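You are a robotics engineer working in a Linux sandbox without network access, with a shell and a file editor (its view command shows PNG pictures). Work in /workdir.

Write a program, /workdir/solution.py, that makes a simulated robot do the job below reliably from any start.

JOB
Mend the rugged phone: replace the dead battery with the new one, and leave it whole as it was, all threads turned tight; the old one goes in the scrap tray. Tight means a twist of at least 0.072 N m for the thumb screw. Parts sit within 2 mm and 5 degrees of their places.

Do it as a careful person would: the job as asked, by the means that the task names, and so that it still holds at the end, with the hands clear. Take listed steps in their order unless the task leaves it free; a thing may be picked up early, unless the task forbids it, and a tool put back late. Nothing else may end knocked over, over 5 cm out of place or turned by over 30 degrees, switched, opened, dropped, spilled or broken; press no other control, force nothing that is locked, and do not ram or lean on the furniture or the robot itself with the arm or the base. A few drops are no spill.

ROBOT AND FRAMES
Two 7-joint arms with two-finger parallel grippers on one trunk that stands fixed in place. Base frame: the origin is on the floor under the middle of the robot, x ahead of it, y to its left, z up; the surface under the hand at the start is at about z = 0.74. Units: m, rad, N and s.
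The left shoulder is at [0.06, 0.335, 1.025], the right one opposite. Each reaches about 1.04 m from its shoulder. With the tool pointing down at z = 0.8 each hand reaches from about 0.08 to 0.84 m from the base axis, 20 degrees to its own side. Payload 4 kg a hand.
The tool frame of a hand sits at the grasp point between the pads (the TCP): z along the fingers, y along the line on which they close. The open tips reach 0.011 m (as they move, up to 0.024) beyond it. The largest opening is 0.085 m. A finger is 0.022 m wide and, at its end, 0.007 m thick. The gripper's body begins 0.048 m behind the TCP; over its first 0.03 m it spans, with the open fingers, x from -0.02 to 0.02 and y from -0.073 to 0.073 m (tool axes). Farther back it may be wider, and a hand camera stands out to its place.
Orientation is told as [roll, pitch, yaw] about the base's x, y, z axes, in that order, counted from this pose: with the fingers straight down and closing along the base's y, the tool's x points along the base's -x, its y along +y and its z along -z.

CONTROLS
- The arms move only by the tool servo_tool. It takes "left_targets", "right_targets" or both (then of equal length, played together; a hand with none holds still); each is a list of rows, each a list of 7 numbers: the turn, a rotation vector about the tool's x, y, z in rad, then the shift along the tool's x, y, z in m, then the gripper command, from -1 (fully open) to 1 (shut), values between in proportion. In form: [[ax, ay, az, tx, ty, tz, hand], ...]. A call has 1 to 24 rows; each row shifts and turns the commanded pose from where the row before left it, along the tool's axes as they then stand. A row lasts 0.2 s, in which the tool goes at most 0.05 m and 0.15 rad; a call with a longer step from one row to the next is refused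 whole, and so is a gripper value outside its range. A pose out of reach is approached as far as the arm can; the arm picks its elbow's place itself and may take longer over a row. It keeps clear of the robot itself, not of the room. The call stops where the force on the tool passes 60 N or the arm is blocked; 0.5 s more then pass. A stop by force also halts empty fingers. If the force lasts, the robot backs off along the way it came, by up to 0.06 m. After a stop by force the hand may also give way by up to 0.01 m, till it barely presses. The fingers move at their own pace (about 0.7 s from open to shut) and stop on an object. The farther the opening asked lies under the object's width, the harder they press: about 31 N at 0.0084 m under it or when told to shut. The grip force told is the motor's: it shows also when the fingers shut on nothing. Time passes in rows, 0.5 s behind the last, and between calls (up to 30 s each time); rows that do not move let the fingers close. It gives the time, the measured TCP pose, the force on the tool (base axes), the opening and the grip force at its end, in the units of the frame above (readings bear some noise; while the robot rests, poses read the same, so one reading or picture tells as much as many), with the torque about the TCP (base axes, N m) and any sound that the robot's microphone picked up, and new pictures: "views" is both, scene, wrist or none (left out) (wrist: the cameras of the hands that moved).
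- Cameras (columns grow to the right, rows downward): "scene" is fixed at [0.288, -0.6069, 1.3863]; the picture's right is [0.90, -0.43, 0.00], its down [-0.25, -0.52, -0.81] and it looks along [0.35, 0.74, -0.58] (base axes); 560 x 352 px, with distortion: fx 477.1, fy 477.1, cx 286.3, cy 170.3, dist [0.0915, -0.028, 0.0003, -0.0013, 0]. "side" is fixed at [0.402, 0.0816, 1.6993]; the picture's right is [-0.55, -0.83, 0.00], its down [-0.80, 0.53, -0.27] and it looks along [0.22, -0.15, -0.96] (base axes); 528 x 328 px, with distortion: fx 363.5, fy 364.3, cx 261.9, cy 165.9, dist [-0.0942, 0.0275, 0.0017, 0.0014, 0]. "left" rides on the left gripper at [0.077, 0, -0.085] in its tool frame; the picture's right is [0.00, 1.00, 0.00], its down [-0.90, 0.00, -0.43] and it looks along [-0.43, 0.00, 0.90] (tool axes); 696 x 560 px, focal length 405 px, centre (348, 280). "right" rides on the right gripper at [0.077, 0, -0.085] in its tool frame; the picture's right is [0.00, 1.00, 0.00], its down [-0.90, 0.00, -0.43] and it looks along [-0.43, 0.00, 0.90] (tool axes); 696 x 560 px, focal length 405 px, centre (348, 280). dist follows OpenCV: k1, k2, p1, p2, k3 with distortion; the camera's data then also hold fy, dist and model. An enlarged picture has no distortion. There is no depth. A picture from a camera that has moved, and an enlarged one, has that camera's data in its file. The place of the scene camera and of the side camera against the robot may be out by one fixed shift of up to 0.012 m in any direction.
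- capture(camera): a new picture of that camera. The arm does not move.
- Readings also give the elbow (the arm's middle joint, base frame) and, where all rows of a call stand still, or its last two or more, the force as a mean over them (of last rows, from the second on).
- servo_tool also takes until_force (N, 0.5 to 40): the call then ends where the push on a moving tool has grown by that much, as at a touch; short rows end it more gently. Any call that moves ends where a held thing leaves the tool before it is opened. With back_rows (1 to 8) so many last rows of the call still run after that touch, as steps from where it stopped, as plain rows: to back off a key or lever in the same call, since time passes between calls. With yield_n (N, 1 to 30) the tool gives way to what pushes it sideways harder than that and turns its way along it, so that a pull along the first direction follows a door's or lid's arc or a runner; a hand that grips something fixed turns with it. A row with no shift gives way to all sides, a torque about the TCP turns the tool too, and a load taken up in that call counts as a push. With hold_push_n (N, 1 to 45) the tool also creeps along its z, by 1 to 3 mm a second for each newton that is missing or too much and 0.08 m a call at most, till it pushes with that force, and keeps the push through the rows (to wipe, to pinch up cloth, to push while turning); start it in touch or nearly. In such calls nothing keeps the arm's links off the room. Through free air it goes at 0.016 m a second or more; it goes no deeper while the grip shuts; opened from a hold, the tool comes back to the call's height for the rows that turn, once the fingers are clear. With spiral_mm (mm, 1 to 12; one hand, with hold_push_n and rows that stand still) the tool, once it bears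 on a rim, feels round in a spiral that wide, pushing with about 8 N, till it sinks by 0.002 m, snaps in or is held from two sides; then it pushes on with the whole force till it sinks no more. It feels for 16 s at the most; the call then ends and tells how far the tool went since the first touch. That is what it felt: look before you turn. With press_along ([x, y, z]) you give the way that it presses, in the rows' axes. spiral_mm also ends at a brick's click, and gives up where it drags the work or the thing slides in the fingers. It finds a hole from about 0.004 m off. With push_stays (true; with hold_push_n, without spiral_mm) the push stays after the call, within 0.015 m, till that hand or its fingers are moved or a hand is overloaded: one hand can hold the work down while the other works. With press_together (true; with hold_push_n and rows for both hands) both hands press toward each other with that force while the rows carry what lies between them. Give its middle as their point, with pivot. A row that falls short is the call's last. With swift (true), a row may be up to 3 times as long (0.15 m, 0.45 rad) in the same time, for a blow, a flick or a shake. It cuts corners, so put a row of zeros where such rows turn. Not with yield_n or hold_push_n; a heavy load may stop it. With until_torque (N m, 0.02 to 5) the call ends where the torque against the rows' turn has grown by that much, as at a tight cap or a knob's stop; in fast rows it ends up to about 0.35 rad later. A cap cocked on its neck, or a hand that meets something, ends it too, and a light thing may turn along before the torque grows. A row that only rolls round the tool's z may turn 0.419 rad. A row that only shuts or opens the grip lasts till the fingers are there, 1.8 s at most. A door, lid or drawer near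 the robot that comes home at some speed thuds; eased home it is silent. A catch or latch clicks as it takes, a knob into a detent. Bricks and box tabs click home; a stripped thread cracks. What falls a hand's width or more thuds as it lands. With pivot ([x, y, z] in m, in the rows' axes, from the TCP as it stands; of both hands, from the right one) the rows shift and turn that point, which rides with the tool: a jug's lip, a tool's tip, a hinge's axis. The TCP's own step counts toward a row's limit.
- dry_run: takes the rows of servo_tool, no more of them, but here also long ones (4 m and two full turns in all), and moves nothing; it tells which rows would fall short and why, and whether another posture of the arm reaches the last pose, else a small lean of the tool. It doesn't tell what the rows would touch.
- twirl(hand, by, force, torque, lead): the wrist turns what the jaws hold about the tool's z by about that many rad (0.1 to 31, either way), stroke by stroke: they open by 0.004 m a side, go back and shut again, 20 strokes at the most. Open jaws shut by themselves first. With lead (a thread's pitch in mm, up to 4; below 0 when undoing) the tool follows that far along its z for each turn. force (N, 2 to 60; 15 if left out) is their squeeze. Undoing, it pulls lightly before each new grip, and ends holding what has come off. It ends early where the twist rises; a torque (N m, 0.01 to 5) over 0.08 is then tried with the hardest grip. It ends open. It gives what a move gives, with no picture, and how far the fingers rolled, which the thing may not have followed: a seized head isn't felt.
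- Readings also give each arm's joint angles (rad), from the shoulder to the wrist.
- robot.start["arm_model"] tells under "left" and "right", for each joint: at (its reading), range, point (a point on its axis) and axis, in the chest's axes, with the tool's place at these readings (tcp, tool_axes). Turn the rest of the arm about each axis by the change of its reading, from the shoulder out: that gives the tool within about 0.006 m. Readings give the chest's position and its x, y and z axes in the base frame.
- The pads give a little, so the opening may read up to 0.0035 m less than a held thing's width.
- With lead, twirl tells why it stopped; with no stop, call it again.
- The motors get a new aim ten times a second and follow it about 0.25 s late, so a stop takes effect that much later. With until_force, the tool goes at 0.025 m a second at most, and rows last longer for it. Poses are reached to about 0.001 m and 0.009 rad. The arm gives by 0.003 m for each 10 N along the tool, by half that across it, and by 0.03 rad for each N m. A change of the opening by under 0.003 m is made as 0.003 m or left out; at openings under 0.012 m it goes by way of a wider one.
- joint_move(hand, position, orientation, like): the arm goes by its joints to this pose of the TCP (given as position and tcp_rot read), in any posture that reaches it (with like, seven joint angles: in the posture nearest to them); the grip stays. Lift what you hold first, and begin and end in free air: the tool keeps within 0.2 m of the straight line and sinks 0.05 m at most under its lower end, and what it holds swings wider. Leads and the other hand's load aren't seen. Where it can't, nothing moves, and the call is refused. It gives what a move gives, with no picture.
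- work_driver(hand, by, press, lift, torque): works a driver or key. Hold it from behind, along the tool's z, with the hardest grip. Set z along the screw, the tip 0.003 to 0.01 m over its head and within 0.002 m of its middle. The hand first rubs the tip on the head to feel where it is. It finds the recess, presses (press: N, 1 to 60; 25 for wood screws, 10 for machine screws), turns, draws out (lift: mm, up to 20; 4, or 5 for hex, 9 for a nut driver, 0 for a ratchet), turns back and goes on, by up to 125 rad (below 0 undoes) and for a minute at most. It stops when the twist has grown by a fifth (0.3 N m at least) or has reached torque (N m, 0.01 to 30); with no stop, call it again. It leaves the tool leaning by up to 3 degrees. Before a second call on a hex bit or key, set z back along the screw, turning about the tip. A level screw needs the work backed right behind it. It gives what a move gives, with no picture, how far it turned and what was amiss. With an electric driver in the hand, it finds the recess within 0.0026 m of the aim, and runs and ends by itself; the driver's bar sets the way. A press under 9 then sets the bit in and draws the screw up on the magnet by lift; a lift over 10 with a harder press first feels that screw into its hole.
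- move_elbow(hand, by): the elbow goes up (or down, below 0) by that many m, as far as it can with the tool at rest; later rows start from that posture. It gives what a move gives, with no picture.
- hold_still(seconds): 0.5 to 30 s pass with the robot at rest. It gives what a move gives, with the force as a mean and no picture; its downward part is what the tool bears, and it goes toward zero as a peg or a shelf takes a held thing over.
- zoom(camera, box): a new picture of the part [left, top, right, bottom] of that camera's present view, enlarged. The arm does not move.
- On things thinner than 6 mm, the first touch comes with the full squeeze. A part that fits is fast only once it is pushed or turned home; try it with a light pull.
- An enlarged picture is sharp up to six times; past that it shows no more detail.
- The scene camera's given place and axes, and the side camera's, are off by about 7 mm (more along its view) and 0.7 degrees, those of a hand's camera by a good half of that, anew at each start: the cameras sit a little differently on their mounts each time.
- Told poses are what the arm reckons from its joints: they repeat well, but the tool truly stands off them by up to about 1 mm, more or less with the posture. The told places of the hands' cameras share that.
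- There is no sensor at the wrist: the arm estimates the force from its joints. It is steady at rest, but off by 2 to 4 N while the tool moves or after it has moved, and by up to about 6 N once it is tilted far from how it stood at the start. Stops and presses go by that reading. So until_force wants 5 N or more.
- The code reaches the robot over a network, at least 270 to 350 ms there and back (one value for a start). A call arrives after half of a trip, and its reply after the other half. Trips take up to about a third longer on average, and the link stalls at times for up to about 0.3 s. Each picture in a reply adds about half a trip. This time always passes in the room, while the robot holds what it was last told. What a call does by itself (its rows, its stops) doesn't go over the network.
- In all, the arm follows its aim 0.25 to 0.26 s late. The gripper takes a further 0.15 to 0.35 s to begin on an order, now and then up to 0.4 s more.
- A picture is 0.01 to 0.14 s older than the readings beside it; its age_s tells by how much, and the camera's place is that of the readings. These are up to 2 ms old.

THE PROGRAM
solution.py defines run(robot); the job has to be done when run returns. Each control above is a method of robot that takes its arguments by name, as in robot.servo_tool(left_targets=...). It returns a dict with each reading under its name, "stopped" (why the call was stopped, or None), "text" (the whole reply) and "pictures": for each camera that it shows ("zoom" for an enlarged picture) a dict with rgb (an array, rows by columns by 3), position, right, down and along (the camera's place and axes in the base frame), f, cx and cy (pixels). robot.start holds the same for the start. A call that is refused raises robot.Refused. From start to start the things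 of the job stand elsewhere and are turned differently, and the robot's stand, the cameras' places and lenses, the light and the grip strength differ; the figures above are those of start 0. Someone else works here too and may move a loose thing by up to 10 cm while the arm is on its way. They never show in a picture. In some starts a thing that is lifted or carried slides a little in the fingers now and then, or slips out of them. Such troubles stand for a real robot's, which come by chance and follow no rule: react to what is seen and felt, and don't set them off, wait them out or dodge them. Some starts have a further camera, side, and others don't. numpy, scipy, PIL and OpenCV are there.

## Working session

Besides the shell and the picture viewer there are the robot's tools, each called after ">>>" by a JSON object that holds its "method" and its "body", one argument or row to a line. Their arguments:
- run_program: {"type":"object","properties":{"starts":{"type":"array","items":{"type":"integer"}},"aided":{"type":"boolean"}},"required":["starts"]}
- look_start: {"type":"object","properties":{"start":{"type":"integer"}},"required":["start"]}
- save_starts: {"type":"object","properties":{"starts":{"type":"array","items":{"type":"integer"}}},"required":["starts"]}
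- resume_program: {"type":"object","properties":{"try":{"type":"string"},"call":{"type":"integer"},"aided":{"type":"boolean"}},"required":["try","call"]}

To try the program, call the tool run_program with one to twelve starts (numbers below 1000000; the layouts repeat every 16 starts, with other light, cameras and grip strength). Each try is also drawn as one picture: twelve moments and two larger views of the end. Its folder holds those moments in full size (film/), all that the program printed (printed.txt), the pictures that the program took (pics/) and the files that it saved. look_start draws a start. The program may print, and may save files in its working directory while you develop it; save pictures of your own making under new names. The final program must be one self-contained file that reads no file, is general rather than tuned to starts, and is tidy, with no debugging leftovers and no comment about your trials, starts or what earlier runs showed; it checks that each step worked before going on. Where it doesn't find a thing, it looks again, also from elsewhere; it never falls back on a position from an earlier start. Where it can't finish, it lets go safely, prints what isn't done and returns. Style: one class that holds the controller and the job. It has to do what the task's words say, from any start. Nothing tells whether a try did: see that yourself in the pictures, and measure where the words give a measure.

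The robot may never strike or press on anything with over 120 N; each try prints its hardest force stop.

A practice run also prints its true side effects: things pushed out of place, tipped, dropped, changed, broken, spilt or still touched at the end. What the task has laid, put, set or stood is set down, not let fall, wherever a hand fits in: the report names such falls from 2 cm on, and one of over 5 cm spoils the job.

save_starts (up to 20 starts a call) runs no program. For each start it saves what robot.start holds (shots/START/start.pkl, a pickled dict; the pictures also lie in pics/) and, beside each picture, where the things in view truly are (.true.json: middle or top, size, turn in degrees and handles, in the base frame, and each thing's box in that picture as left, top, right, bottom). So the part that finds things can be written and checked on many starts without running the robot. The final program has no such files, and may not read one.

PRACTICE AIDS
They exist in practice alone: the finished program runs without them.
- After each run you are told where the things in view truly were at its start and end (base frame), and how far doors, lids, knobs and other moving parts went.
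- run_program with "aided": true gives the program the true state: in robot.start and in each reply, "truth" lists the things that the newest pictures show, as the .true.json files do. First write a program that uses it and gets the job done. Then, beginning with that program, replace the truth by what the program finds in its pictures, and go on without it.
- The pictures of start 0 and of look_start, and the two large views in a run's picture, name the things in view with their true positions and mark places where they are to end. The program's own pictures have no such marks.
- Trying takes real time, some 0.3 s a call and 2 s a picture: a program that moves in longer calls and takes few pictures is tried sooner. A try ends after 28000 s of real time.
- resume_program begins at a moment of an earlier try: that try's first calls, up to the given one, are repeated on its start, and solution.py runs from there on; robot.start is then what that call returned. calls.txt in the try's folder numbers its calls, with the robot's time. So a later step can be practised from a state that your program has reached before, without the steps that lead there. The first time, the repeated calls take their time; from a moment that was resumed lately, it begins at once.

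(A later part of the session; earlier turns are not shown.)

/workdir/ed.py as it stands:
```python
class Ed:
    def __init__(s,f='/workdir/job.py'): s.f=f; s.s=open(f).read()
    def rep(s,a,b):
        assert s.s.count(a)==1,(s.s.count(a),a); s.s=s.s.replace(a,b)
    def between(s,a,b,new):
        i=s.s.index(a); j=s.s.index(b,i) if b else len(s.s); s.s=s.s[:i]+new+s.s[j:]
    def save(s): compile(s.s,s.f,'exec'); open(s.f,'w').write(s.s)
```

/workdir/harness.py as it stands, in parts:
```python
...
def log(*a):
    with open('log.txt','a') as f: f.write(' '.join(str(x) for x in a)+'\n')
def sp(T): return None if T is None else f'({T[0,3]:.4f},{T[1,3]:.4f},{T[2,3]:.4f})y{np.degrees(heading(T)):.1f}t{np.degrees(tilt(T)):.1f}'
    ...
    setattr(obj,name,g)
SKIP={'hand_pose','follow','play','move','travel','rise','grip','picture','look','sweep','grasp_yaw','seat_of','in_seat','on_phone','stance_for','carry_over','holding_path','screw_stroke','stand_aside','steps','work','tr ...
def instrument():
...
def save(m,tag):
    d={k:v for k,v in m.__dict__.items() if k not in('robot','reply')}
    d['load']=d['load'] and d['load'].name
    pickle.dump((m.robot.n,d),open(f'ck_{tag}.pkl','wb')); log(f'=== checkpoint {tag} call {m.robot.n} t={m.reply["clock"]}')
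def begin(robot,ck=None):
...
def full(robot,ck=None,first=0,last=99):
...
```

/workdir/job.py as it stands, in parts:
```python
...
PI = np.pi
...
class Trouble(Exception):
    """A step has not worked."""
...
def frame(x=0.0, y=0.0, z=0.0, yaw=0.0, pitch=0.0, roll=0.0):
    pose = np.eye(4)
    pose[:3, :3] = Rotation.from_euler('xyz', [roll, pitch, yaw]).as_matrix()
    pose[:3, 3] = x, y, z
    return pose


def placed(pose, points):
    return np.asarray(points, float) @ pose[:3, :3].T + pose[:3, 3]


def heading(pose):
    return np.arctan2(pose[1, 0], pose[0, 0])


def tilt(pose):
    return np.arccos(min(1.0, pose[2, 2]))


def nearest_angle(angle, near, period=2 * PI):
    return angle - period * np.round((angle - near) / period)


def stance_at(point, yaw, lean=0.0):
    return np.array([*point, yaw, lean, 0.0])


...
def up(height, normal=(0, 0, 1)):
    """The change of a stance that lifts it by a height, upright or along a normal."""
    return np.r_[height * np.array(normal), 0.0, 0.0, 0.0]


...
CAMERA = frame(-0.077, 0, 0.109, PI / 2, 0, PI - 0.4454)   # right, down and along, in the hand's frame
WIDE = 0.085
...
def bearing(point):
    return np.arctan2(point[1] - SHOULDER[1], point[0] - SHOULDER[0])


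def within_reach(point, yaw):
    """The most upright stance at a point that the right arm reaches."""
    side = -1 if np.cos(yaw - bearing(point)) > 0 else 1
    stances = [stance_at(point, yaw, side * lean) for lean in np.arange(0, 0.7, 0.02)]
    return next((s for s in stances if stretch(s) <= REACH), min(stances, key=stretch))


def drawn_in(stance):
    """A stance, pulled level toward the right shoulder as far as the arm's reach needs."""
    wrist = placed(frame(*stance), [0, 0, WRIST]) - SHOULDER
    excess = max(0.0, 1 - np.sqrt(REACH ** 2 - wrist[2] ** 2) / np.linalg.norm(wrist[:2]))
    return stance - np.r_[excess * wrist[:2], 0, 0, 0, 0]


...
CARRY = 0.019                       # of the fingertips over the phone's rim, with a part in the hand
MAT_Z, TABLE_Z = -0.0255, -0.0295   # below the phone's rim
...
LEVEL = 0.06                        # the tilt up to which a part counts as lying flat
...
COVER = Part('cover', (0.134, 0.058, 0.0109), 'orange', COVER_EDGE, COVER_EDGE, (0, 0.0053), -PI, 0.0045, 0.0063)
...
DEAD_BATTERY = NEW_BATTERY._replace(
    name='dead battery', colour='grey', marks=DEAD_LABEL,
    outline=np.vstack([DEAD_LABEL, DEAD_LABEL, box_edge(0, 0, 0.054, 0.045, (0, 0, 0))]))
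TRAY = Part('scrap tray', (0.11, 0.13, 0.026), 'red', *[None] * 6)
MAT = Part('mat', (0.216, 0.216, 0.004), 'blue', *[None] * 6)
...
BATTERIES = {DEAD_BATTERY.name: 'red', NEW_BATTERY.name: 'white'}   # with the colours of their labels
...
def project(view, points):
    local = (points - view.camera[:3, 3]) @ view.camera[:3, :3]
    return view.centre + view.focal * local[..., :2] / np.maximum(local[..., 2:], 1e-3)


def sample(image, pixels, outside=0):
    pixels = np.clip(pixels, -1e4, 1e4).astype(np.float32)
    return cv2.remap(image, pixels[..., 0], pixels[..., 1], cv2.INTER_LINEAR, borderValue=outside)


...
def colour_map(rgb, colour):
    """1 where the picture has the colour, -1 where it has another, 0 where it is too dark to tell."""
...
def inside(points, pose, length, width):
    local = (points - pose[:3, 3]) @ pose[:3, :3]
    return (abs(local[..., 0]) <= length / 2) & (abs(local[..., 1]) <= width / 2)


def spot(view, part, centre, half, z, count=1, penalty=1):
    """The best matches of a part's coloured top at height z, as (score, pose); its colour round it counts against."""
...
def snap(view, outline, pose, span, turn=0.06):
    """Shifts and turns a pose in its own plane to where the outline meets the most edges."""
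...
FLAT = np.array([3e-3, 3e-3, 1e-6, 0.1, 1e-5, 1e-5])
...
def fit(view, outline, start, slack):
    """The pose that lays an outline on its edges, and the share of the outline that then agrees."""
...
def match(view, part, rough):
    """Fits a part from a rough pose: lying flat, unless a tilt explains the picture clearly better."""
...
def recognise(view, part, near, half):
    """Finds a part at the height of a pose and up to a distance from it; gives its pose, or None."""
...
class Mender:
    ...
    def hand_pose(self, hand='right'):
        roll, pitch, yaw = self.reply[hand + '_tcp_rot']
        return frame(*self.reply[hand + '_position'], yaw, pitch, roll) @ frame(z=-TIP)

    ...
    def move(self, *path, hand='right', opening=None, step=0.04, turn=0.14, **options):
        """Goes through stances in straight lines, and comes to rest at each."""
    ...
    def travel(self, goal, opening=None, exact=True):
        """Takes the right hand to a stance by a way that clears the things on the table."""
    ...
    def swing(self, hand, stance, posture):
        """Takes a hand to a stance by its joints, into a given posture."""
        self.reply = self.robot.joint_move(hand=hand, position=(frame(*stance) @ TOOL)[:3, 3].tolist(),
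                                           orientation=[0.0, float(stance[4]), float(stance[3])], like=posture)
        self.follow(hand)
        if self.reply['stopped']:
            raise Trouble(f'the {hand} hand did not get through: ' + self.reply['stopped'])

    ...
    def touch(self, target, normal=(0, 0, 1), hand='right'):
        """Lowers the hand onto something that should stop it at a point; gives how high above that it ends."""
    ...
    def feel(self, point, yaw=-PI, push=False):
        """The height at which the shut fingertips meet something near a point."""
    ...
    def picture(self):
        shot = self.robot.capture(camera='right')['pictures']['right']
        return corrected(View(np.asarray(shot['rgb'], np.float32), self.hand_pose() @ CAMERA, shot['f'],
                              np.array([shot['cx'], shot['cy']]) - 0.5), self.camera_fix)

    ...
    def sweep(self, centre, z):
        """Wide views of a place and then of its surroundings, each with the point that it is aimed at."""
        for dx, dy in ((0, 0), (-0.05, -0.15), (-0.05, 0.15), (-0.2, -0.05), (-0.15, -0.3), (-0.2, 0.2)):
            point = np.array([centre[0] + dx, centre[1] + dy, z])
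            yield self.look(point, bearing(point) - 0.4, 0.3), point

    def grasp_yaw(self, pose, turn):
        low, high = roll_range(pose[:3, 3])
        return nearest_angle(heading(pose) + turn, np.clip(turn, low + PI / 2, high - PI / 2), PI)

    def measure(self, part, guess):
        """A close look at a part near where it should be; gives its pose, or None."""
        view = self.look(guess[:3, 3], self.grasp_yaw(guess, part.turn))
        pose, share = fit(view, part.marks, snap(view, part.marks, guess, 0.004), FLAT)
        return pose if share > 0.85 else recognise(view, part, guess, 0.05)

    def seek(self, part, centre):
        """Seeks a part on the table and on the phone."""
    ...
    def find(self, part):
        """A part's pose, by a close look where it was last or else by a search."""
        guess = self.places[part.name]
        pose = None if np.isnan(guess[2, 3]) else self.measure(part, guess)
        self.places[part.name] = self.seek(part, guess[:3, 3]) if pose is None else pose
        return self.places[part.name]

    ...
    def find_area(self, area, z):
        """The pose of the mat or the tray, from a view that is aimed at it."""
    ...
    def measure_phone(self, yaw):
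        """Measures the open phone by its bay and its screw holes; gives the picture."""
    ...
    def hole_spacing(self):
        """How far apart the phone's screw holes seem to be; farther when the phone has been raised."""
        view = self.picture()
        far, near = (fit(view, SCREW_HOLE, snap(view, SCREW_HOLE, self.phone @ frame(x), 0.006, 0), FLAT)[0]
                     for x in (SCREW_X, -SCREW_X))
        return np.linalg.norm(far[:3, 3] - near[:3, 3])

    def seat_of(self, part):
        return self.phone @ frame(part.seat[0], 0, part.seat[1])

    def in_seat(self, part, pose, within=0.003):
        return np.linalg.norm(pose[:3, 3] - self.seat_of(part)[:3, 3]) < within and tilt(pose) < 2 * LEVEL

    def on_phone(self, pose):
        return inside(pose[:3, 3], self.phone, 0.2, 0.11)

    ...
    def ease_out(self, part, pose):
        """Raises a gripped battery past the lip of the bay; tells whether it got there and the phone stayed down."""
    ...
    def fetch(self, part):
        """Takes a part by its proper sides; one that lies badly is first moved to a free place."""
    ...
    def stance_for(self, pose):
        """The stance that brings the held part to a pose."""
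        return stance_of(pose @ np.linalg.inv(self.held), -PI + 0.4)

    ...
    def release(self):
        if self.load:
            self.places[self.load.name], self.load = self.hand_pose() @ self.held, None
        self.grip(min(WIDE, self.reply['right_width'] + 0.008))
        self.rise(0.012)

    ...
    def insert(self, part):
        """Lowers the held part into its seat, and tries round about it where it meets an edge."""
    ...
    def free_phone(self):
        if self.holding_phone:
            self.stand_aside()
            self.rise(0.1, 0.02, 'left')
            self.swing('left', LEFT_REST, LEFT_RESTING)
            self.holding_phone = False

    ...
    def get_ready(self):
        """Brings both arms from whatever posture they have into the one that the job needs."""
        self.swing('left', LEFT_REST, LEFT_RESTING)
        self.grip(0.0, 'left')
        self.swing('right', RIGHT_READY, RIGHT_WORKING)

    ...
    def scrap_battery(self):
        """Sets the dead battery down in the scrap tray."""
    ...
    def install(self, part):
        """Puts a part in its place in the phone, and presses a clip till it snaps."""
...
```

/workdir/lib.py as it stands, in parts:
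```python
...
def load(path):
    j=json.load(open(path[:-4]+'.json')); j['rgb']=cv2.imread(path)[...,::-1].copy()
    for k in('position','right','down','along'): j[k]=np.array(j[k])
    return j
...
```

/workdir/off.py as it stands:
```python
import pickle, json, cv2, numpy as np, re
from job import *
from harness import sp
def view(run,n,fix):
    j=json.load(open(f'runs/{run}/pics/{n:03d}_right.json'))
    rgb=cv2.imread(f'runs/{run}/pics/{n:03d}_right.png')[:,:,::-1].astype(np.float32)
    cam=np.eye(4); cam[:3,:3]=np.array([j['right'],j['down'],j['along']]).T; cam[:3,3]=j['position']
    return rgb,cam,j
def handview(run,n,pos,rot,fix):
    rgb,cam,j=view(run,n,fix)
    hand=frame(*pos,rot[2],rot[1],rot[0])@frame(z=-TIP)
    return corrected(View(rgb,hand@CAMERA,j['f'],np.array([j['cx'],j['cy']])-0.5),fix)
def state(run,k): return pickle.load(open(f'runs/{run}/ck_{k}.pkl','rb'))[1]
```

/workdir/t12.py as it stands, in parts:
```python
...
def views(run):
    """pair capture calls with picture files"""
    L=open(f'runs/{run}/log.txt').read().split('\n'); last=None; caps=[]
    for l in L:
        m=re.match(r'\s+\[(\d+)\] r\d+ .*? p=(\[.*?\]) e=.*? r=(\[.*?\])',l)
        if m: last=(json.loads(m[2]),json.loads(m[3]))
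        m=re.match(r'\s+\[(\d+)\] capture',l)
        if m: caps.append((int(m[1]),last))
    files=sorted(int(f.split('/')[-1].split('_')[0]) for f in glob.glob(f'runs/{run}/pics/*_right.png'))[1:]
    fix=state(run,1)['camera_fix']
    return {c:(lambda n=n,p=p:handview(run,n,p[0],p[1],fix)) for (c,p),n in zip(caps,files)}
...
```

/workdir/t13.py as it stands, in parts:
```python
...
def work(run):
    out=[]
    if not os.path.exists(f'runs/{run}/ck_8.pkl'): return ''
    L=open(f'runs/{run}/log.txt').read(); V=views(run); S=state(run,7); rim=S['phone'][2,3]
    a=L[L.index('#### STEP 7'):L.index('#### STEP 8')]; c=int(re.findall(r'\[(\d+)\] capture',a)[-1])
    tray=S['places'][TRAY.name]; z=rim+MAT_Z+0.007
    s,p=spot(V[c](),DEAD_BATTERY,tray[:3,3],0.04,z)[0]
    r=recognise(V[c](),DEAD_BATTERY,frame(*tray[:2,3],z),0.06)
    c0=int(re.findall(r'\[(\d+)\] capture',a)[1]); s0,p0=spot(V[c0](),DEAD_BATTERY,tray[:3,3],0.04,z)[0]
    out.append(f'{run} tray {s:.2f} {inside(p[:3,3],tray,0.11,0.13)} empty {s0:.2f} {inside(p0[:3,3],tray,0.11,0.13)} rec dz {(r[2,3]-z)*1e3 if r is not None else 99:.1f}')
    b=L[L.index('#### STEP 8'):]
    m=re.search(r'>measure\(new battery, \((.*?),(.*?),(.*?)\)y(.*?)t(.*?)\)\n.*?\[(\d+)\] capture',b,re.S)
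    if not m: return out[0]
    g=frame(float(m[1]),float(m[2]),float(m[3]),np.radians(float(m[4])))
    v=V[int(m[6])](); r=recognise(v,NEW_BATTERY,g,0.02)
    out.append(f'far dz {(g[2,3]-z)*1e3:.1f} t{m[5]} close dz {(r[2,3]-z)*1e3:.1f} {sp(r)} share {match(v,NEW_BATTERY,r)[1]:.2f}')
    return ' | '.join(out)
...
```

View /workdir/v.png

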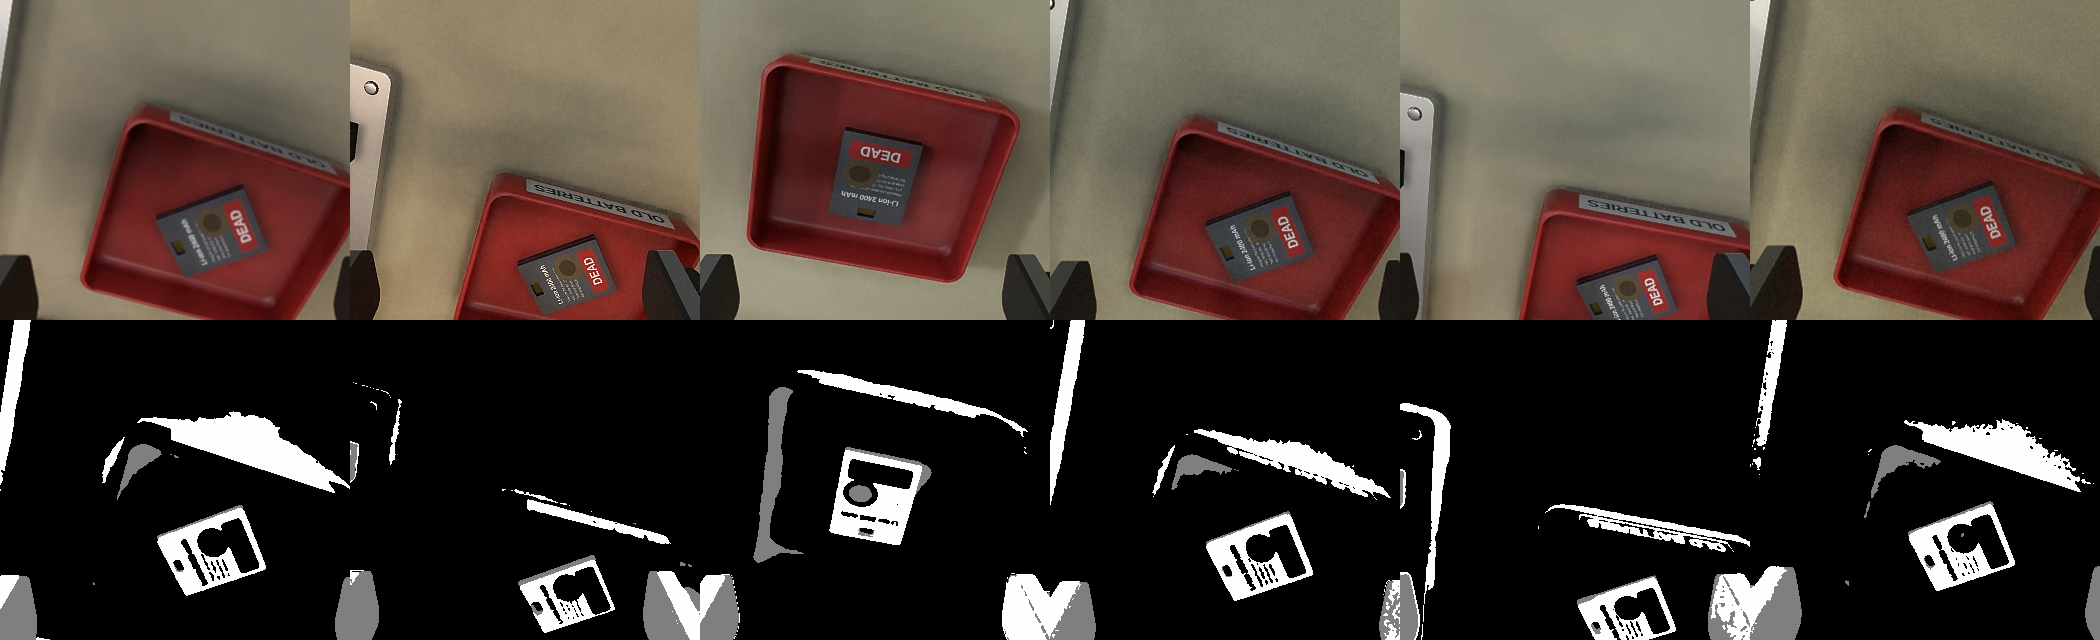

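```bash
cd /workdir; cat > e3.py <<'E'
from ed import Ed
e=Ed()
e.rep('''    colours = sample(colour_map(view.rgb, part.colour), project(view, grid))
''','''    colours = sample(colour_map(view.rgb, part.colour), project(view, grid))
    if part.name in BATTERIES:      # fill in what is printed on it
        colours = cv2.morphologyEx(colours, cv2.MORPH_CLOSE, np.ones((2 * round(80 * min(length, width)) + 1,) * 2))
''')
# feel
e.rep('''    def feel(self, point, yaw=-PI, push=False):
        """The height at which the shut fingertips meet something near a point."""''',
'''    def feel(self, point, yaw=-PI, push=False, doubt=0.0):
        """The height at which the shut fingertips meet something near a point, whose height may be in doubt."""''')
e.rep('''        self.travel(stance + up(0.007), 0.0)
        self.touch(stance[:3])
''','''        self.travel(stance + up(0.007 + doubt), 0.0)
        self.touch(stance[:3] - [0, 0, doubt])
''')
# look
e.between('    def look(self','    def sweep(','''    def viewpoint(self, point, yaw, height):
        """The stance that aims the right hand's camera at a point from a height above it."""
        hand = point + placed(frame(yaw=yaw), CAMERA[:3, 2] * height / CAMERA[2, 2] - CAMERA[:3, 3])
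        hand[2] = max(hand[2], self.phone[2, 3] + 0.015)
        return stance_at(hand, yaw)

    def look(self, point, yaw, height=0.15):
        self.travel(self.viewpoint(point, yaw, height), WIDE, exact=False)
        return self.picture()

''')
e.between('    def seek(self','    def find(self','''    def seek(self, part, centre):
        """Seeks a part in its seat, on the table and on the phone."""
        self.free_phone()
        rim = self.phone[2, 3]
        pose = self.measure(part, self.seat_of(part)) if self.on_phone(frame(*centre[:2])) else None
        if pose is not None:
            return pose
        for view, point in self.sweep(centre, rim + MAT_Z):
            for around, half, z in ((point, 0.2, rim + MAT_Z + part.size[2]), (self.phone[:3, 3], 0.12, rim + 0.004)):
                rough = recognise(view, part, frame(*around[:2], z, heading(self.phone)), half)
                if rough is not None and abs(rough[2, 3] - z) < 0.025 and rough[0, 3] < self.phone[0, 3] + 0.14:
                    pose = recognise(self.look(rough[:3, 3], self.grasp_yaw(rough, part.turn)), part, rough, 0.05)
                    if pose is not None:
                        return pose
        raise Trouble(f'the {part.name} was not found')

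''')
e.rep('''        pose, share = fit(view, part.marks, snap(view, part.marks, guess, 0.004), FLAT)
        return pose if share > 0.85 else recognise(view, part, guess, 0.05)
''','''        pose, share = fit(view, part.marks, snap(view, part.marks, guess, 0.004), FLAT)
        return pose if share > 0.85 and tilt(guess) < LEVEL else recognise(view, part, guess, 0.05)
''')
e.rep('''        centre, size, colour = self.places[MAT.name][:3, 3], (0.07, 0.07), 'blue'
''','''        centre, size, colour = self.places[MAT.name][:3, 3], (max(0.07, part.size[0] + 0.036), 0.07), 'blue'
''')
e.rep('''            if flat and not seated and abs(gap) < 0.004:
''','''            on_ground = pose[2, 3] - part.size[2] + gap < rim + MAT_Z + 0.0012
            if flat and on_ground and abs(gap) < 0.005:
''')
e.rep("depth = min(part.depth, part.size[2] - gap - 0.0007)","depth = min(part.depth if flat or seated else part.size[2], part.size[2] - gap - 0.0007)")
e.rep('''        caught = part.name in BATTERIES and self.in_seat(part, pose) and not self.ease_out(part, pose)
''','''        in_bay = self.on_phone(pose) and pose[2, 3] < self.phone[2, 3] - 0.002
        caught = part.name in BATTERIES and in_bay and not self.ease_out(pose)
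''')
e.between('    def ease_out(','        for aside in (0, 0.0008','''    def ease_out(self, pose):
        """Raises a gripped battery past the lip of the bay; tells whether it got there and the phone stayed down."""
        across, spacing, start = self.phone[:3, 1], self.hole_spacing(), self.hand_pose()[2, 3]
        askew = nearest_angle(heading(pose) - heading(self.phone), 0, PI)
        middle = self.stance['right'] - np.r_[across * ((pose - self.phone)[:3, 3] @ across), askew, 0, 0]
''')
e.rep("stance = middle + np.r_[aside * seat[:3, 1], 0, 0, 0]","stance = middle + np.r_[aside * across, 0, 0, 0]")
e.rep('''        for point in self.spots:
            stance = self.stance_for(frame(*point[:2], point[2] + self.load.size[2], heading(self.phone)))
''','''        part = self.load
        for point in self.spots:
            top = point[2] + part.size[2]
            stance = self.stance_for(frame(*point[:2], top, heading(self.phone)))
''')
e.rep('''            if self.touch(stance[:3]) < 0.0055:
                break
        self.release()
''','''            if self.touch(stance[:3]) < 0.0055:
                self.release()
                self.places[part.name][2, 3] = min(top, self.places[part.name][2, 3])
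                return
        self.release()
''')
e.between('''        views, poses = [], []
''','''            seen = recognise(views[-1]''','''        views, poses = [], []
        *arm, wrist = self.reply['right_joint angles']      # one posture throughout keeps the arm's errors alike
        wrist -= self.stance['right'][3]
        for offset, yaw, height in ((-0.05, 0, 0.22), (0, 0, 0.15), (0, -0.5 * PI, 0.15), (0, -1.5 * PI, 0.15),
                                    (-0.03, -PI, 0.19), (0, -PI, 0.15)):
            self.swing('right', drawn_in(self.viewpoint(cover[:3, 3] + [offset, offset, 0], yaw, height)), [*arm, wrist + yaw])
            views.append(self.picture())
''')
e.rep("top = self.feel(np.mean(poses, 0)[:3, 3])","top = self.feel(np.mean(poses, 0)[:3, 3], doubt=0.012)")
e.rep("if error > 1:","if error > 4:")
e.between('    def scrap_battery(','    def install(','''    def scrap_battery(self):
        """Sets the dead battery down in the scrap tray."""
        part, floor = DEAD_BATTERY, self.phone[2, 3] + MAT_Z
        self.free_phone()
        tray = self.find_area(TRAY, floor + TRAY.size[2] / 2)
        if self.in_seat(part, self.places[part.name]):
            self.measure_phone(part.turn)
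        elif self.scrapped(tray):
            return
        self.fetch(part)
        point = [*tray[:2, 3], self.phone[2, 3] + CARRY]
        square = within_reach(point, nearest_angle(heading(tray), self.stance['right'][3], PI / 2))
        stance = square if abs(square[4]) < 0.1 else within_reach(point, bearing(point) - PI)
        dip = part.size[1] / 2 * abs(np.sin(stance[4]))
        self.travel(stance + up(max(0.0, dip - 0.007)))
        stance[2] = floor + part.size[2] - self.held[2, 3] + dip
        self.move(stance + up(0.02))
        if self.touch(stance[:3]) > 0.012:
            raise Trouble('the dead battery met something above the floor of the tray')
        self.release()
        if not self.scrapped(tray):
            raise Trouble('the dead battery is not in the tray')

''')
e.rep('''    def load_offset(self):''','''    def scrapped(self, tray):
        """Looks whether the dead battery lies in the tray."""
        view = self.look(tray[:3, 3], bearing(tray[:3, 3]) - 0.4, 0.2)
        score, pose = spot(view, DEAD_BATTERY, tray[:3, 3], 0.02, self.phone[2, 3] + MAT_Z + DEAD_BATTERY.size[2])[0]
        return inside((pose if score > 0.5 else self.find(DEAD_BATTERY))[:3, 3], tray, *TRAY.size[:2])

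    def load_offset(self):''')
e.save()
E
python3 e3.py; sed -i "s/'carry_over',/'carry_over','viewpoint',/" harness.py
cat > t14.py <<'E'
from t12 import *
import os
for run in sorted(r for r in os.listdir('runs') if r[:3] in('044',)):
    if not os.path.exists(f'runs/{run}/ck_8.pkl'): continue
    L=open(f'runs/{run}/log.txt').read(); V=views(run); S=state(run,7); z=S['phone'][2,3]+MAT_Z+0.007; tray=S['places'][TRAY.name]
    a=L[L.index('#### STEP 7'):L.index('#### STEP 8')]; c0=int(re.findall(r'\[(\d+)\] capture',a)[1]);a=a[a.rindex('>release'):]; cs=[int(c) for c in re.findall(r'\[(\d+)\] capture',a)]
    v=V[cs[0]](); s,p=spot(v,DEAD_BATTERY,tray[:3,3],0.02,z)[0]; s0,p0=spot(V[c0](),DEAD_BATTERY,tray[:3,3],0.02,z)[0]
    r=recognise(v,DEAD_BATTERY,frame(*tray[:2,3],z),0.06)
    print(run,f'{s:.2f} {s0:.2f}',sp(p),sp(r),r is not None and round(match(v,DEAD_BATTERY,r)[1],2))
E
python3 t14.py
```

```text
044_start17 0.95 -0.24 (0.6238,0.1715,0.7510)y-48.0t0.0 (0.6251,0.1726,0.7510)y-48.2t0.0 1.0
044_start19 0.92 -0.24 (0.6220,0.0707,0.7507)y0.0t0.0 (0.6231,0.0696,0.7507)y-0.1t0.0 1.0
044_start20 0.92 -0.24 (0.7276,0.1218,0.7514)y-54.0t0.0 (0.7284,0.1226,0.7518)y-55.5t0.0 0.99
044_start21 0.96 -0.24 (0.6220,0.1712,0.7509)y-48.0t0.0 (0.6226,0.1717,0.7513)y-47.8t0.0 1.0
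044_start22 0.92 -0.24 (0.6219,0.1714,0.7509)y-48.0t0.0 (0.6242,0.1733,0.7507)y-47.9t0.0 1.0
044_start23 0.94 -0.24 (0.6221,0.1708,0.7513)y-48.0t0.0 (0.6227,0.1712,0.7512)y-48.4t0.0 1.0
044_start28 0.94 -0.24 (0.6242,0.1713,0.7511)y-48.0t0.0 (0.6259,0.1721,0.7513)y-48.4t0.0 1.0
044_start29 0.88 -0.24 (0.6740,0.1709,0.7512)y-48.0t0.0 (0.6747,0.1714,0.7512)y-50.6t0.0 1.0
044_start30 0.94 -0.24 (0.6218,0.1723,0.7522)y-48.0t0.0 (0.6231,0.1725,0.7523)y-48.5t0.0 1.0
044_start35 0.99 -0.24 (0.6243,0.0712,0.7510)y0.0t0.0 (0.6246,0.0711,0.7509)y-0.0t0.0 1.0
```

```bash
cd /workdir; cat > solution.py <<'E'
import sys; sys.path.insert(0,'/workdir')
import harness
def run(robot): harness.full(robot,last=1)
E
```

```text
(no output)
```

>>> {"method": "run_program", "body": {
  "starts": [26,27,19,29,25,31],
  "aided": true
}}

```text
start 26: the program ran to its end; ended at 68 s after 22 calls; force stops 0; side effects: none; picture: runs/046_start26/film.png
truly, at the start (base frame, m): new battery middle [0.635, -0.201, 0.747], turned -87.0 degrees; back cover middle [0.619, -0.02, 0.769], turned -90.0 degrees; thumb screw middle [0.56, -0.02, 0.775], turned -90.0 degrees; thumb screw middle [0.678, -0.02, 0.775], turned -90.0 degrees; fix scrap top [0.618, 0.17, 0.744], turned -90.0 degrees; scrap tray middle [0.618, 0.17, 0.755], turned -90.0 degrees; rugged phone middle [0.628, -0.02, 0.762], turned -90.0 degrees; leaflet middle [0.858, 0.052, 0.873], turned -91.0 degrees
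truly, at the end (base frame, m): new battery middle [0.635, -0.201, 0.747], turned -87.0 degrees; back cover middle [0.619, -0.02, 0.769], turned -90.0 degrees; thumb screw middle [0.56, -0.02, 0.775], turned -90.0 degrees; thumb screw middle [0.678, -0.02, 0.775], turned -90.0 degrees; fix scrap top [0.618, 0.17, 0.744], turned -90.0 degrees; rugged phone middle [0.628, -0.02, 0.762], turned -90.0 degrees; scrap tray middle [0.618, 0.17, 0.755], turned -90.0 degrees
ALL DONE

start 27: the program ran to its end; ended at 62 s after 22 calls; force stops 0; side effects: none; picture: runs/046_start27/film.png
truly, at the start (base frame, m): new battery middle [0.767, -0.273, 0.747], turned -122.0 degrees; back cover middle [0.719, -0.07, 0.769], turned -90.0 degrees; thumb screw middle [0.66, -0.07, 0.775], turned -90.0 degrees; thumb screw middle [0.778, -0.07, 0.775], turned -90.0 degrees; fix scrap top [0.718, 0.12, 0.744], turned -90.0 degrees; scrap tray middle [0.718, 0.12, 0.755], turned -90.0 degrees; rugged phone middle [0.728, -0.07, 0.762], turned -90.0 degrees
truly, at the end (base frame, m): new battery middle [0.767, -0.273, 0.747], turned -122.0 degrees; back cover middle [0.719, -0.07, 0.769], turned -90.0 degrees; thumb screw middle [0.66, -0.07, 0.775], turned -90.0 degrees; thumb screw middle [0.778, -0.07, 0.775], turned -90.0 degrees; fix scrap top [0.718, 0.12, 0.744], turned -90.0 degrees; rugged phone middle [0.728, -0.07, 0.762], turned -90.0 degrees
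ALL DONE

start 19: the program ran to its end; ended at 77 s after 22 calls; force stops 0; side effects: none; picture: runs/046_start19/film.png
truly, at the start (base frame, m): new battery middle [0.663, -0.332, 0.747], turned -57.0 degrees; back cover middle [0.619, -0.12, 0.769], turned -90.0 degrees; thumb screw middle [0.56, -0.12, 0.775], turned -90.0 degrees; thumb screw middle [0.678, -0.12, 0.775], turned -90.0 degrees; fix scrap top [0.618, 0.07, 0.744], turned -90.0 degrees; scrap tray middle [0.618, 0.07, 0.755], turned -90.0 degrees; rugged phone middle [0.628, -0.12, 0.762], turned -90.0 degrees
truly, at the end (base frame, m): new battery middle [0.663, -0.332, 0.747], turned -57.0 degrees; back cover middle [0.619, -0.12, 0.769], turned -90.0 degrees; thumb screw middle [0.56, -0.12, 0.775], turned -90.0 degrees; thumb screw middle [0.678, -0.12, 0.775], turned -90.0 degrees; fix scrap top [0.618, 0.07, 0.744], turned -90.0 degrees; rugged phone middle [0.628, -0.12, 0.762], turned -90.0 degrees; scrap tray middle [0.618, 0.07, 0.755], turned -90.0 degrees
ALL DONE

start 29: the program ran to its end; ended at 66 s after 22 calls; force stops 0; side effects: none; picture: runs/046_start29/film.png
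truly, at the start (base frame, m): new battery middle [0.677, -0.19, 0.747], turned -76.0 degrees; back cover middle [0.669, -0.02, 0.769], turned -90.0 degrees; thumb screw middle [0.61, -0.02, 0.775], turned -90.0 degrees; thumb screw middle [0.728, -0.02, 0.775], turned -90.0 degrees; fix scrap top [0.668, 0.17, 0.744], turned -90.0 degrees; rugged phone middle [0.678, -0.02, 0.762], turned -90.0 degrees; scrap tray middle [0.668, 0.17, 0.755], turned -90.0 degrees; leaflet middle [0.901, -0.064, 0.873], turned -82.0 degrees
truly, at the end (base frame, m): new battery middle [0.677, -0.19, 0.747], turned -76.0 degrees; back cover middle [0.669, -0.02, 0.769], turned -90.0 degrees; thumb screw middle [0.61, -0.02, 0.775], turned -90.0 degrees; thumb screw middle [0.728, -0.02, 0.775], turned -90.0 degrees; fix scrap top [0.668, 0.17, 0.744], turned -90.0 degrees; rugged phone middle [0.678, -0.02, 0.762], turned -90.0 degrees; scrap tray middle [0.668, 0.17, 0.755], turned -90.0 degrees
ALL DONE

start 25: the program ran to its end; ended at 66 s after 22 calls; force stops 0; side effects: none; picture: runs/046_start25/film.png
truly, at the start (base frame, m): new battery middle [0.627, -0.174, 0.747], turned -84.0 degrees; back cover middle [0.619, 0.03, 0.769], turned -90.0 degrees; thumb screw middle [0.56, 0.03, 0.775], turned -90.0 degrees; thumb screw middle [0.678, 0.03, 0.775], turned -90.0 degrees; fix scrap top [0.618, 0.22, 0.744], turned -90.0 degrees; scrap tray middle [0.618, 0.22, 0.755], turned -90.0 degrees; rugged phone middle [0.628, 0.03, 0.762], turned -90.0 degrees
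truly, at the end (base frame, m): new battery middle [0.627, -0.174, 0.747], turned -84.0 degrees; back cover middle [0.619, 0.03, 0.769], turned -90.0 degrees; thumb screw middle [0.56, 0.03, 0.775], turned -90.0 degrees; thumb screw middle [0.678, 0.03, 0.775], turned -90.0 degrees; fix scrap top [0.618, 0.22, 0.744], turned -90.0 degrees; rugged phone middle [0.628, 0.03, 0.762], turned -90.0 degrees; scrap tray middle [0.618, 0.22, 0.755], turned -90.0 degrees
ALL DONE

start 31: the program ran to its end; ended at 62 s after 22 calls; force stops 0; side effects: none; picture: runs/046_start31/film.png
truly, at the start (base frame, m): new battery middle [0.664, -0.176, 0.747], turned -92.0 degrees; back cover middle [0.669, 0.03, 0.769], turned -90.0 degrees; thumb screw middle [0.61, 0.03, 0.775], turned -90.0 degrees; thumb screw middle [0.728, 0.03, 0.775], turned -90.0 degrees; fix scrap top [0.668, 0.22, 0.744], turned -90.0 degrees; scrap tray middle [0.668, 0.22, 0.755], turned -90.0 degrees; rugged phone middle [0.678, 0.03, 0.762], turned -90.0 degrees
truly, at the end (base frame, m): new battery middle [0.664, -0.176, 0.747], turned -92.0 degrees; back cover middle [0.669, 0.03, 0.769], turned -90.0 degrees; thumb screw middle [0.61, 0.03, 0.775], turned -90.0 degrees; thumb screw middle [0.728, 0.03, 0.775], turned -90.0 degrees; fix scrap top [0.668, 0.22, 0.744], turned -90.0 degrees; rugged phone middle [0.678, 0.03, 0.762], turned -90.0 degrees; scrap tray middle [0.668, 0.22, 0.755], turned -90.0 degrees
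ALL DONE
```

```bash
cd /workdir; for r in runs/046_*; do echo -n "$r "; grep -m1 "calibrate(" $r/log.txt | sed 's/.*= \[\[/[/' ; done; grep "^      \[" runs/046_start19/log.txt | sed -e "s/'like'.*}//" | cut -c1-250; python3 - <<'E'
import json,glob
for f in sorted(glob.glob('/workdir/runs/046_start19/pics/*_right.json')): print(f[-14:],json.load(open(f))['position'])
E
```

```text
runs/046_start19 [ 0.0026  0.0007 -0.0025 -0.0002  0.0005 -0.0023], (0.6190,-0.1201,0.7746)y0.4t0.0, 0.1851] cpu0.2
runs/046_start25 [ 0.0005 -0.0008  0.0071 -0.0019  0.0006 -0.0032], (0.6194,0.0298,0.7746)y0.1t0.0, 0.2701] cpu0.2
runs/046_start26 [-0.0013  0.0015  0.0111  0.0057  0.0114  0.002 ], (0.6185,-0.0203,0.7753)y0.1t0.0, 0.2226] cpu0.2
runs/046_start27 [-0.0024 -0.0044  0.0032  0.0027 -0.0002 -0.0086], (0.7192,-0.0697,0.7750)y-0.5t0.0, 0.2699] cpu0.2
runs/046_start29 [ 0.0056  0.0001 -0.0098  0.0061 -0.001   0.0064], (0.6689,-0.0198,0.7749)y-0.2t0.0, 0.5458] cpu0.2
runs/046_start31 [ 0.0026  0.0008 -0.0096 -0.0067 -0.0007 -0.0102], (0.6691,0.0299,0.7753)y0.3t0.0, 0.3338] cpu0.3
      [1] l0 {'hand': 'left', 'position': [0.38, 0.28, 1.054], 'orientation': [0.0, 0.0, 2.1],  t=5.6 p=[0.3796, 0.2801, 1.0539] e=[-69.3 179.4 -23.4] r=[-0.002, -0.002, 2.1] F=[-0.5, 0.1, 2.3] Tz=0.05 w=0.0852 g=0.1 elb=[0.081, 0.333, 1.4452] j7=0.8
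      [2] l1  t=7.7 p=[0.3797, 0.28, 1.0539] e=[ 0.1 -0.1  0. ] r=[-0.002, -0.002, 2.1] F=[-0.4, 0.0, 2.3] Tz=0.04 w=0.0 g=21.2 elb=[0.081, 0.333, 1.4452] j7=0.887  
      [3] r0 {'hand': 'right', 'position': [0.48, -0.22, 1.044], 'orientation': [0.0, 0.0, -0.2],  t=23.2 p=[0.4803, -0.2205, 1.0443] e=[-32.  141.2  24.8] r=[0.002, 0.004, -0.203] F=[1.0, -1.7, 0.2] Tz=0.01 w=0.0852 g=0.1   
      [4] r8  t=25.6 p=[0.5729, -0.0534, 0.9833] e=[-1.   0.4 -0.7] r=[-0.004, -0.002, 0.061] F=[2.3, -0.7, -0.2] Tz=0.09 w=0.0852 g=0.0   
      [5] capture
      [6] r0 {'hand': 'right', 'position': [0.5407318405976327, -0.17287526412319815, 0.9084556307709517], 'orientation': [0.0, 0.0, 0.0],  t=33.3 p=[0.5409, -0.1731, 0.9086] e=[ -32.6 -119.5  -75.1] r=[0.005, 0.0, -0.002] F=[1.7, -1.6, 1.5] Tz=0.15 
      [7] capture
      [8] r0 {'hand': 'right', 'position': [0.6241494367160517, -0.12287526412319816, 0.8384556307709518], 'orientation': [0.0, 0.0, 0.0],  t=36.4 p=[0.6243, -0.1224, 0.8387] e=[ 83.4  50.7 -69.9] r=[0.0, 0.0, -0.002] F=[2.4, -2.2, 0.5] Tz=0.05 w=0.0
      [9] capture
      [10] r0 {'hand': 'right', 'position': [0.6187585712555213, -0.12826612958372868, 0.8384556307709518], 'orientation': [0.0, 0.0, -1.5707963267948966],  t=43.1 p=[0.6189, -0.1283, 0.8383] e=[-5.4 -5.9 -0.4] r=[-0.002, 0.0, -1.572] F=[1.6, -1.5, 1
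      [11] capture
      [12] r0 {'hand': 'right', 'position': [0.6187585712555213, -0.11748439866266766, 0.8384556307709518], 'orientation': [0.0, 0.0, -4.71238898038469],  t=53.8 p=[0.6185, -0.1172, 0.8384] e=[-0.4 11.1  0.1] r=[0.0, -0.002, 1.576] F=[0.8, -3.1, 1.7]
      [13] capture
      [14] r0 {'hand': 'right', 'position': [0.6024634750055159, -0.1528752641231982, 0.8784556307709517], 'orientation': [0.0, 0.0, -3.141592653589793],  t=61.3 p=[0.6025, -0.1533, 0.8781] e=[-16.  -36.1  39.7] r=[-0.001, 0.002, 3.14] F=[2.6, -1.9, 
      [15] capture
      [16] r0 {'hand': 'right', 'position': [0.6133677057949908, -0.12287526412319819, 0.8384556307709518], 'orientation': [0.0, 0.0, -3.141592653589793],  t=63.8 p=[0.613, -0.1225, 0.8383] e=[ 10.5  30.8 -39.8] r=[0.0, 0.0, 3.142] F=[1.2, -1.7, 0.7]
      [17] capture
      [18] r4  t=66.9 p=[0.6194, -0.1204, 0.8149] e=[ 0.4 -0.3  0.2] r=[-0.002, -0.004, 3.14] F=[1.1, -2.9, 1.0] Tz=-0.01 w=0.0 g=28.9   
      [19] r23 {'until_force': 6} t=70.4 p=[0.6185, -0.1207, 0.7985] e=[-0.5 -0.6 23.8] r=[0.0, -0.004, 3.14] F=[1.6, -2.8, 1.2] Tz=0.12 w=0.0 g=28.6  row 13 (right hand): FORCE; the commanded pose now lies on the row's line, as far along as the tool
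      [20] r14 {'until_force': 6} t=72.1 p=[0.6195, -0.1201, 0.7986] e=[ 0.5  0.  23.9] r=[-0.002, -0.004, 3.14] F=[1.9, -1.5, 2.0] Tz=0.11 w=0.0 g=29.2  row 4 (right hand): FORCE; the commanded pose now lies on the row's line, as far along as the to
      [21] r4  t=73.7 p=[0.6193, -0.1203, 0.8085] e=[ 0.3 -0.2  0. ] r=[-0.002, -0.002, 3.14] F=[2.1, -2.3, -1.1] Tz=0.03 w=0.0 g=29.4   
      [22] r12  t=77.2 p=[0.3692, -0.1707, 1.0434] e=[ 0.2 -0.6  0.1] r=[0.0, -0.002, -1.573] F=[0.8, -0.6, 1.2] Tz=0.04 w=0.0852 g=0.1   
000_right.json [0.4352, -0.3602, 1.1043]
007_right.json [0.496, -0.056, 1.068]
010_right.json [0.464, -0.1716, 0.9931]
012_right.json [0.547, -0.1212, 0.9234]
015_right.json [0.619, -0.0498, 0.9233]
018_right.json [0.6184, -0.1928, 0.9227]
021_right.json [0.679, -0.1518, 0.9631]
023_right.json [0.6896, -0.1216, 0.9233]
```

```bash
cd /workdir; cat > solution.py <<'E'
import sys; sys.path.insert(0,'/workdir')
import harness, pickle, numpy as np
from job import *
def run(robot):
    m=harness.begin(robot)
    m.get_ready()
    v=m.look(np.array([0.64,-0.05,0.769]),0,0.3)
    cover=recognise(v,COVER,frame(0.64,-0.05,0.774),0.2); c=cover[:3,3]; out=[]
    for dx,dy,yaw,h in [(-0.05,-0.05,0,0.22),(0,-0.09,0,0.19),(0,0.09,0,0.19),(0,0,0,0.15),(0,0,-PI/2,0.15),(-0.08,0,-PI/2,0.19),(0,0,-1.5*PI,0.15),(-0.03,-0.03,-PI,0.19),(0,0.08,-PI,0.17),(0,-0.08,-PI,0.17),(0,0,-PI,0.15)]:
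        v=m.look(c+[dx,dy,0],yaw,h)
        out.append(tuple(v))
    top=m.feel(c,doubt=0.012)
    pickle.dump((out,cover,top),open('views.pkl','wb'))
E
```

```text
(no output)
```

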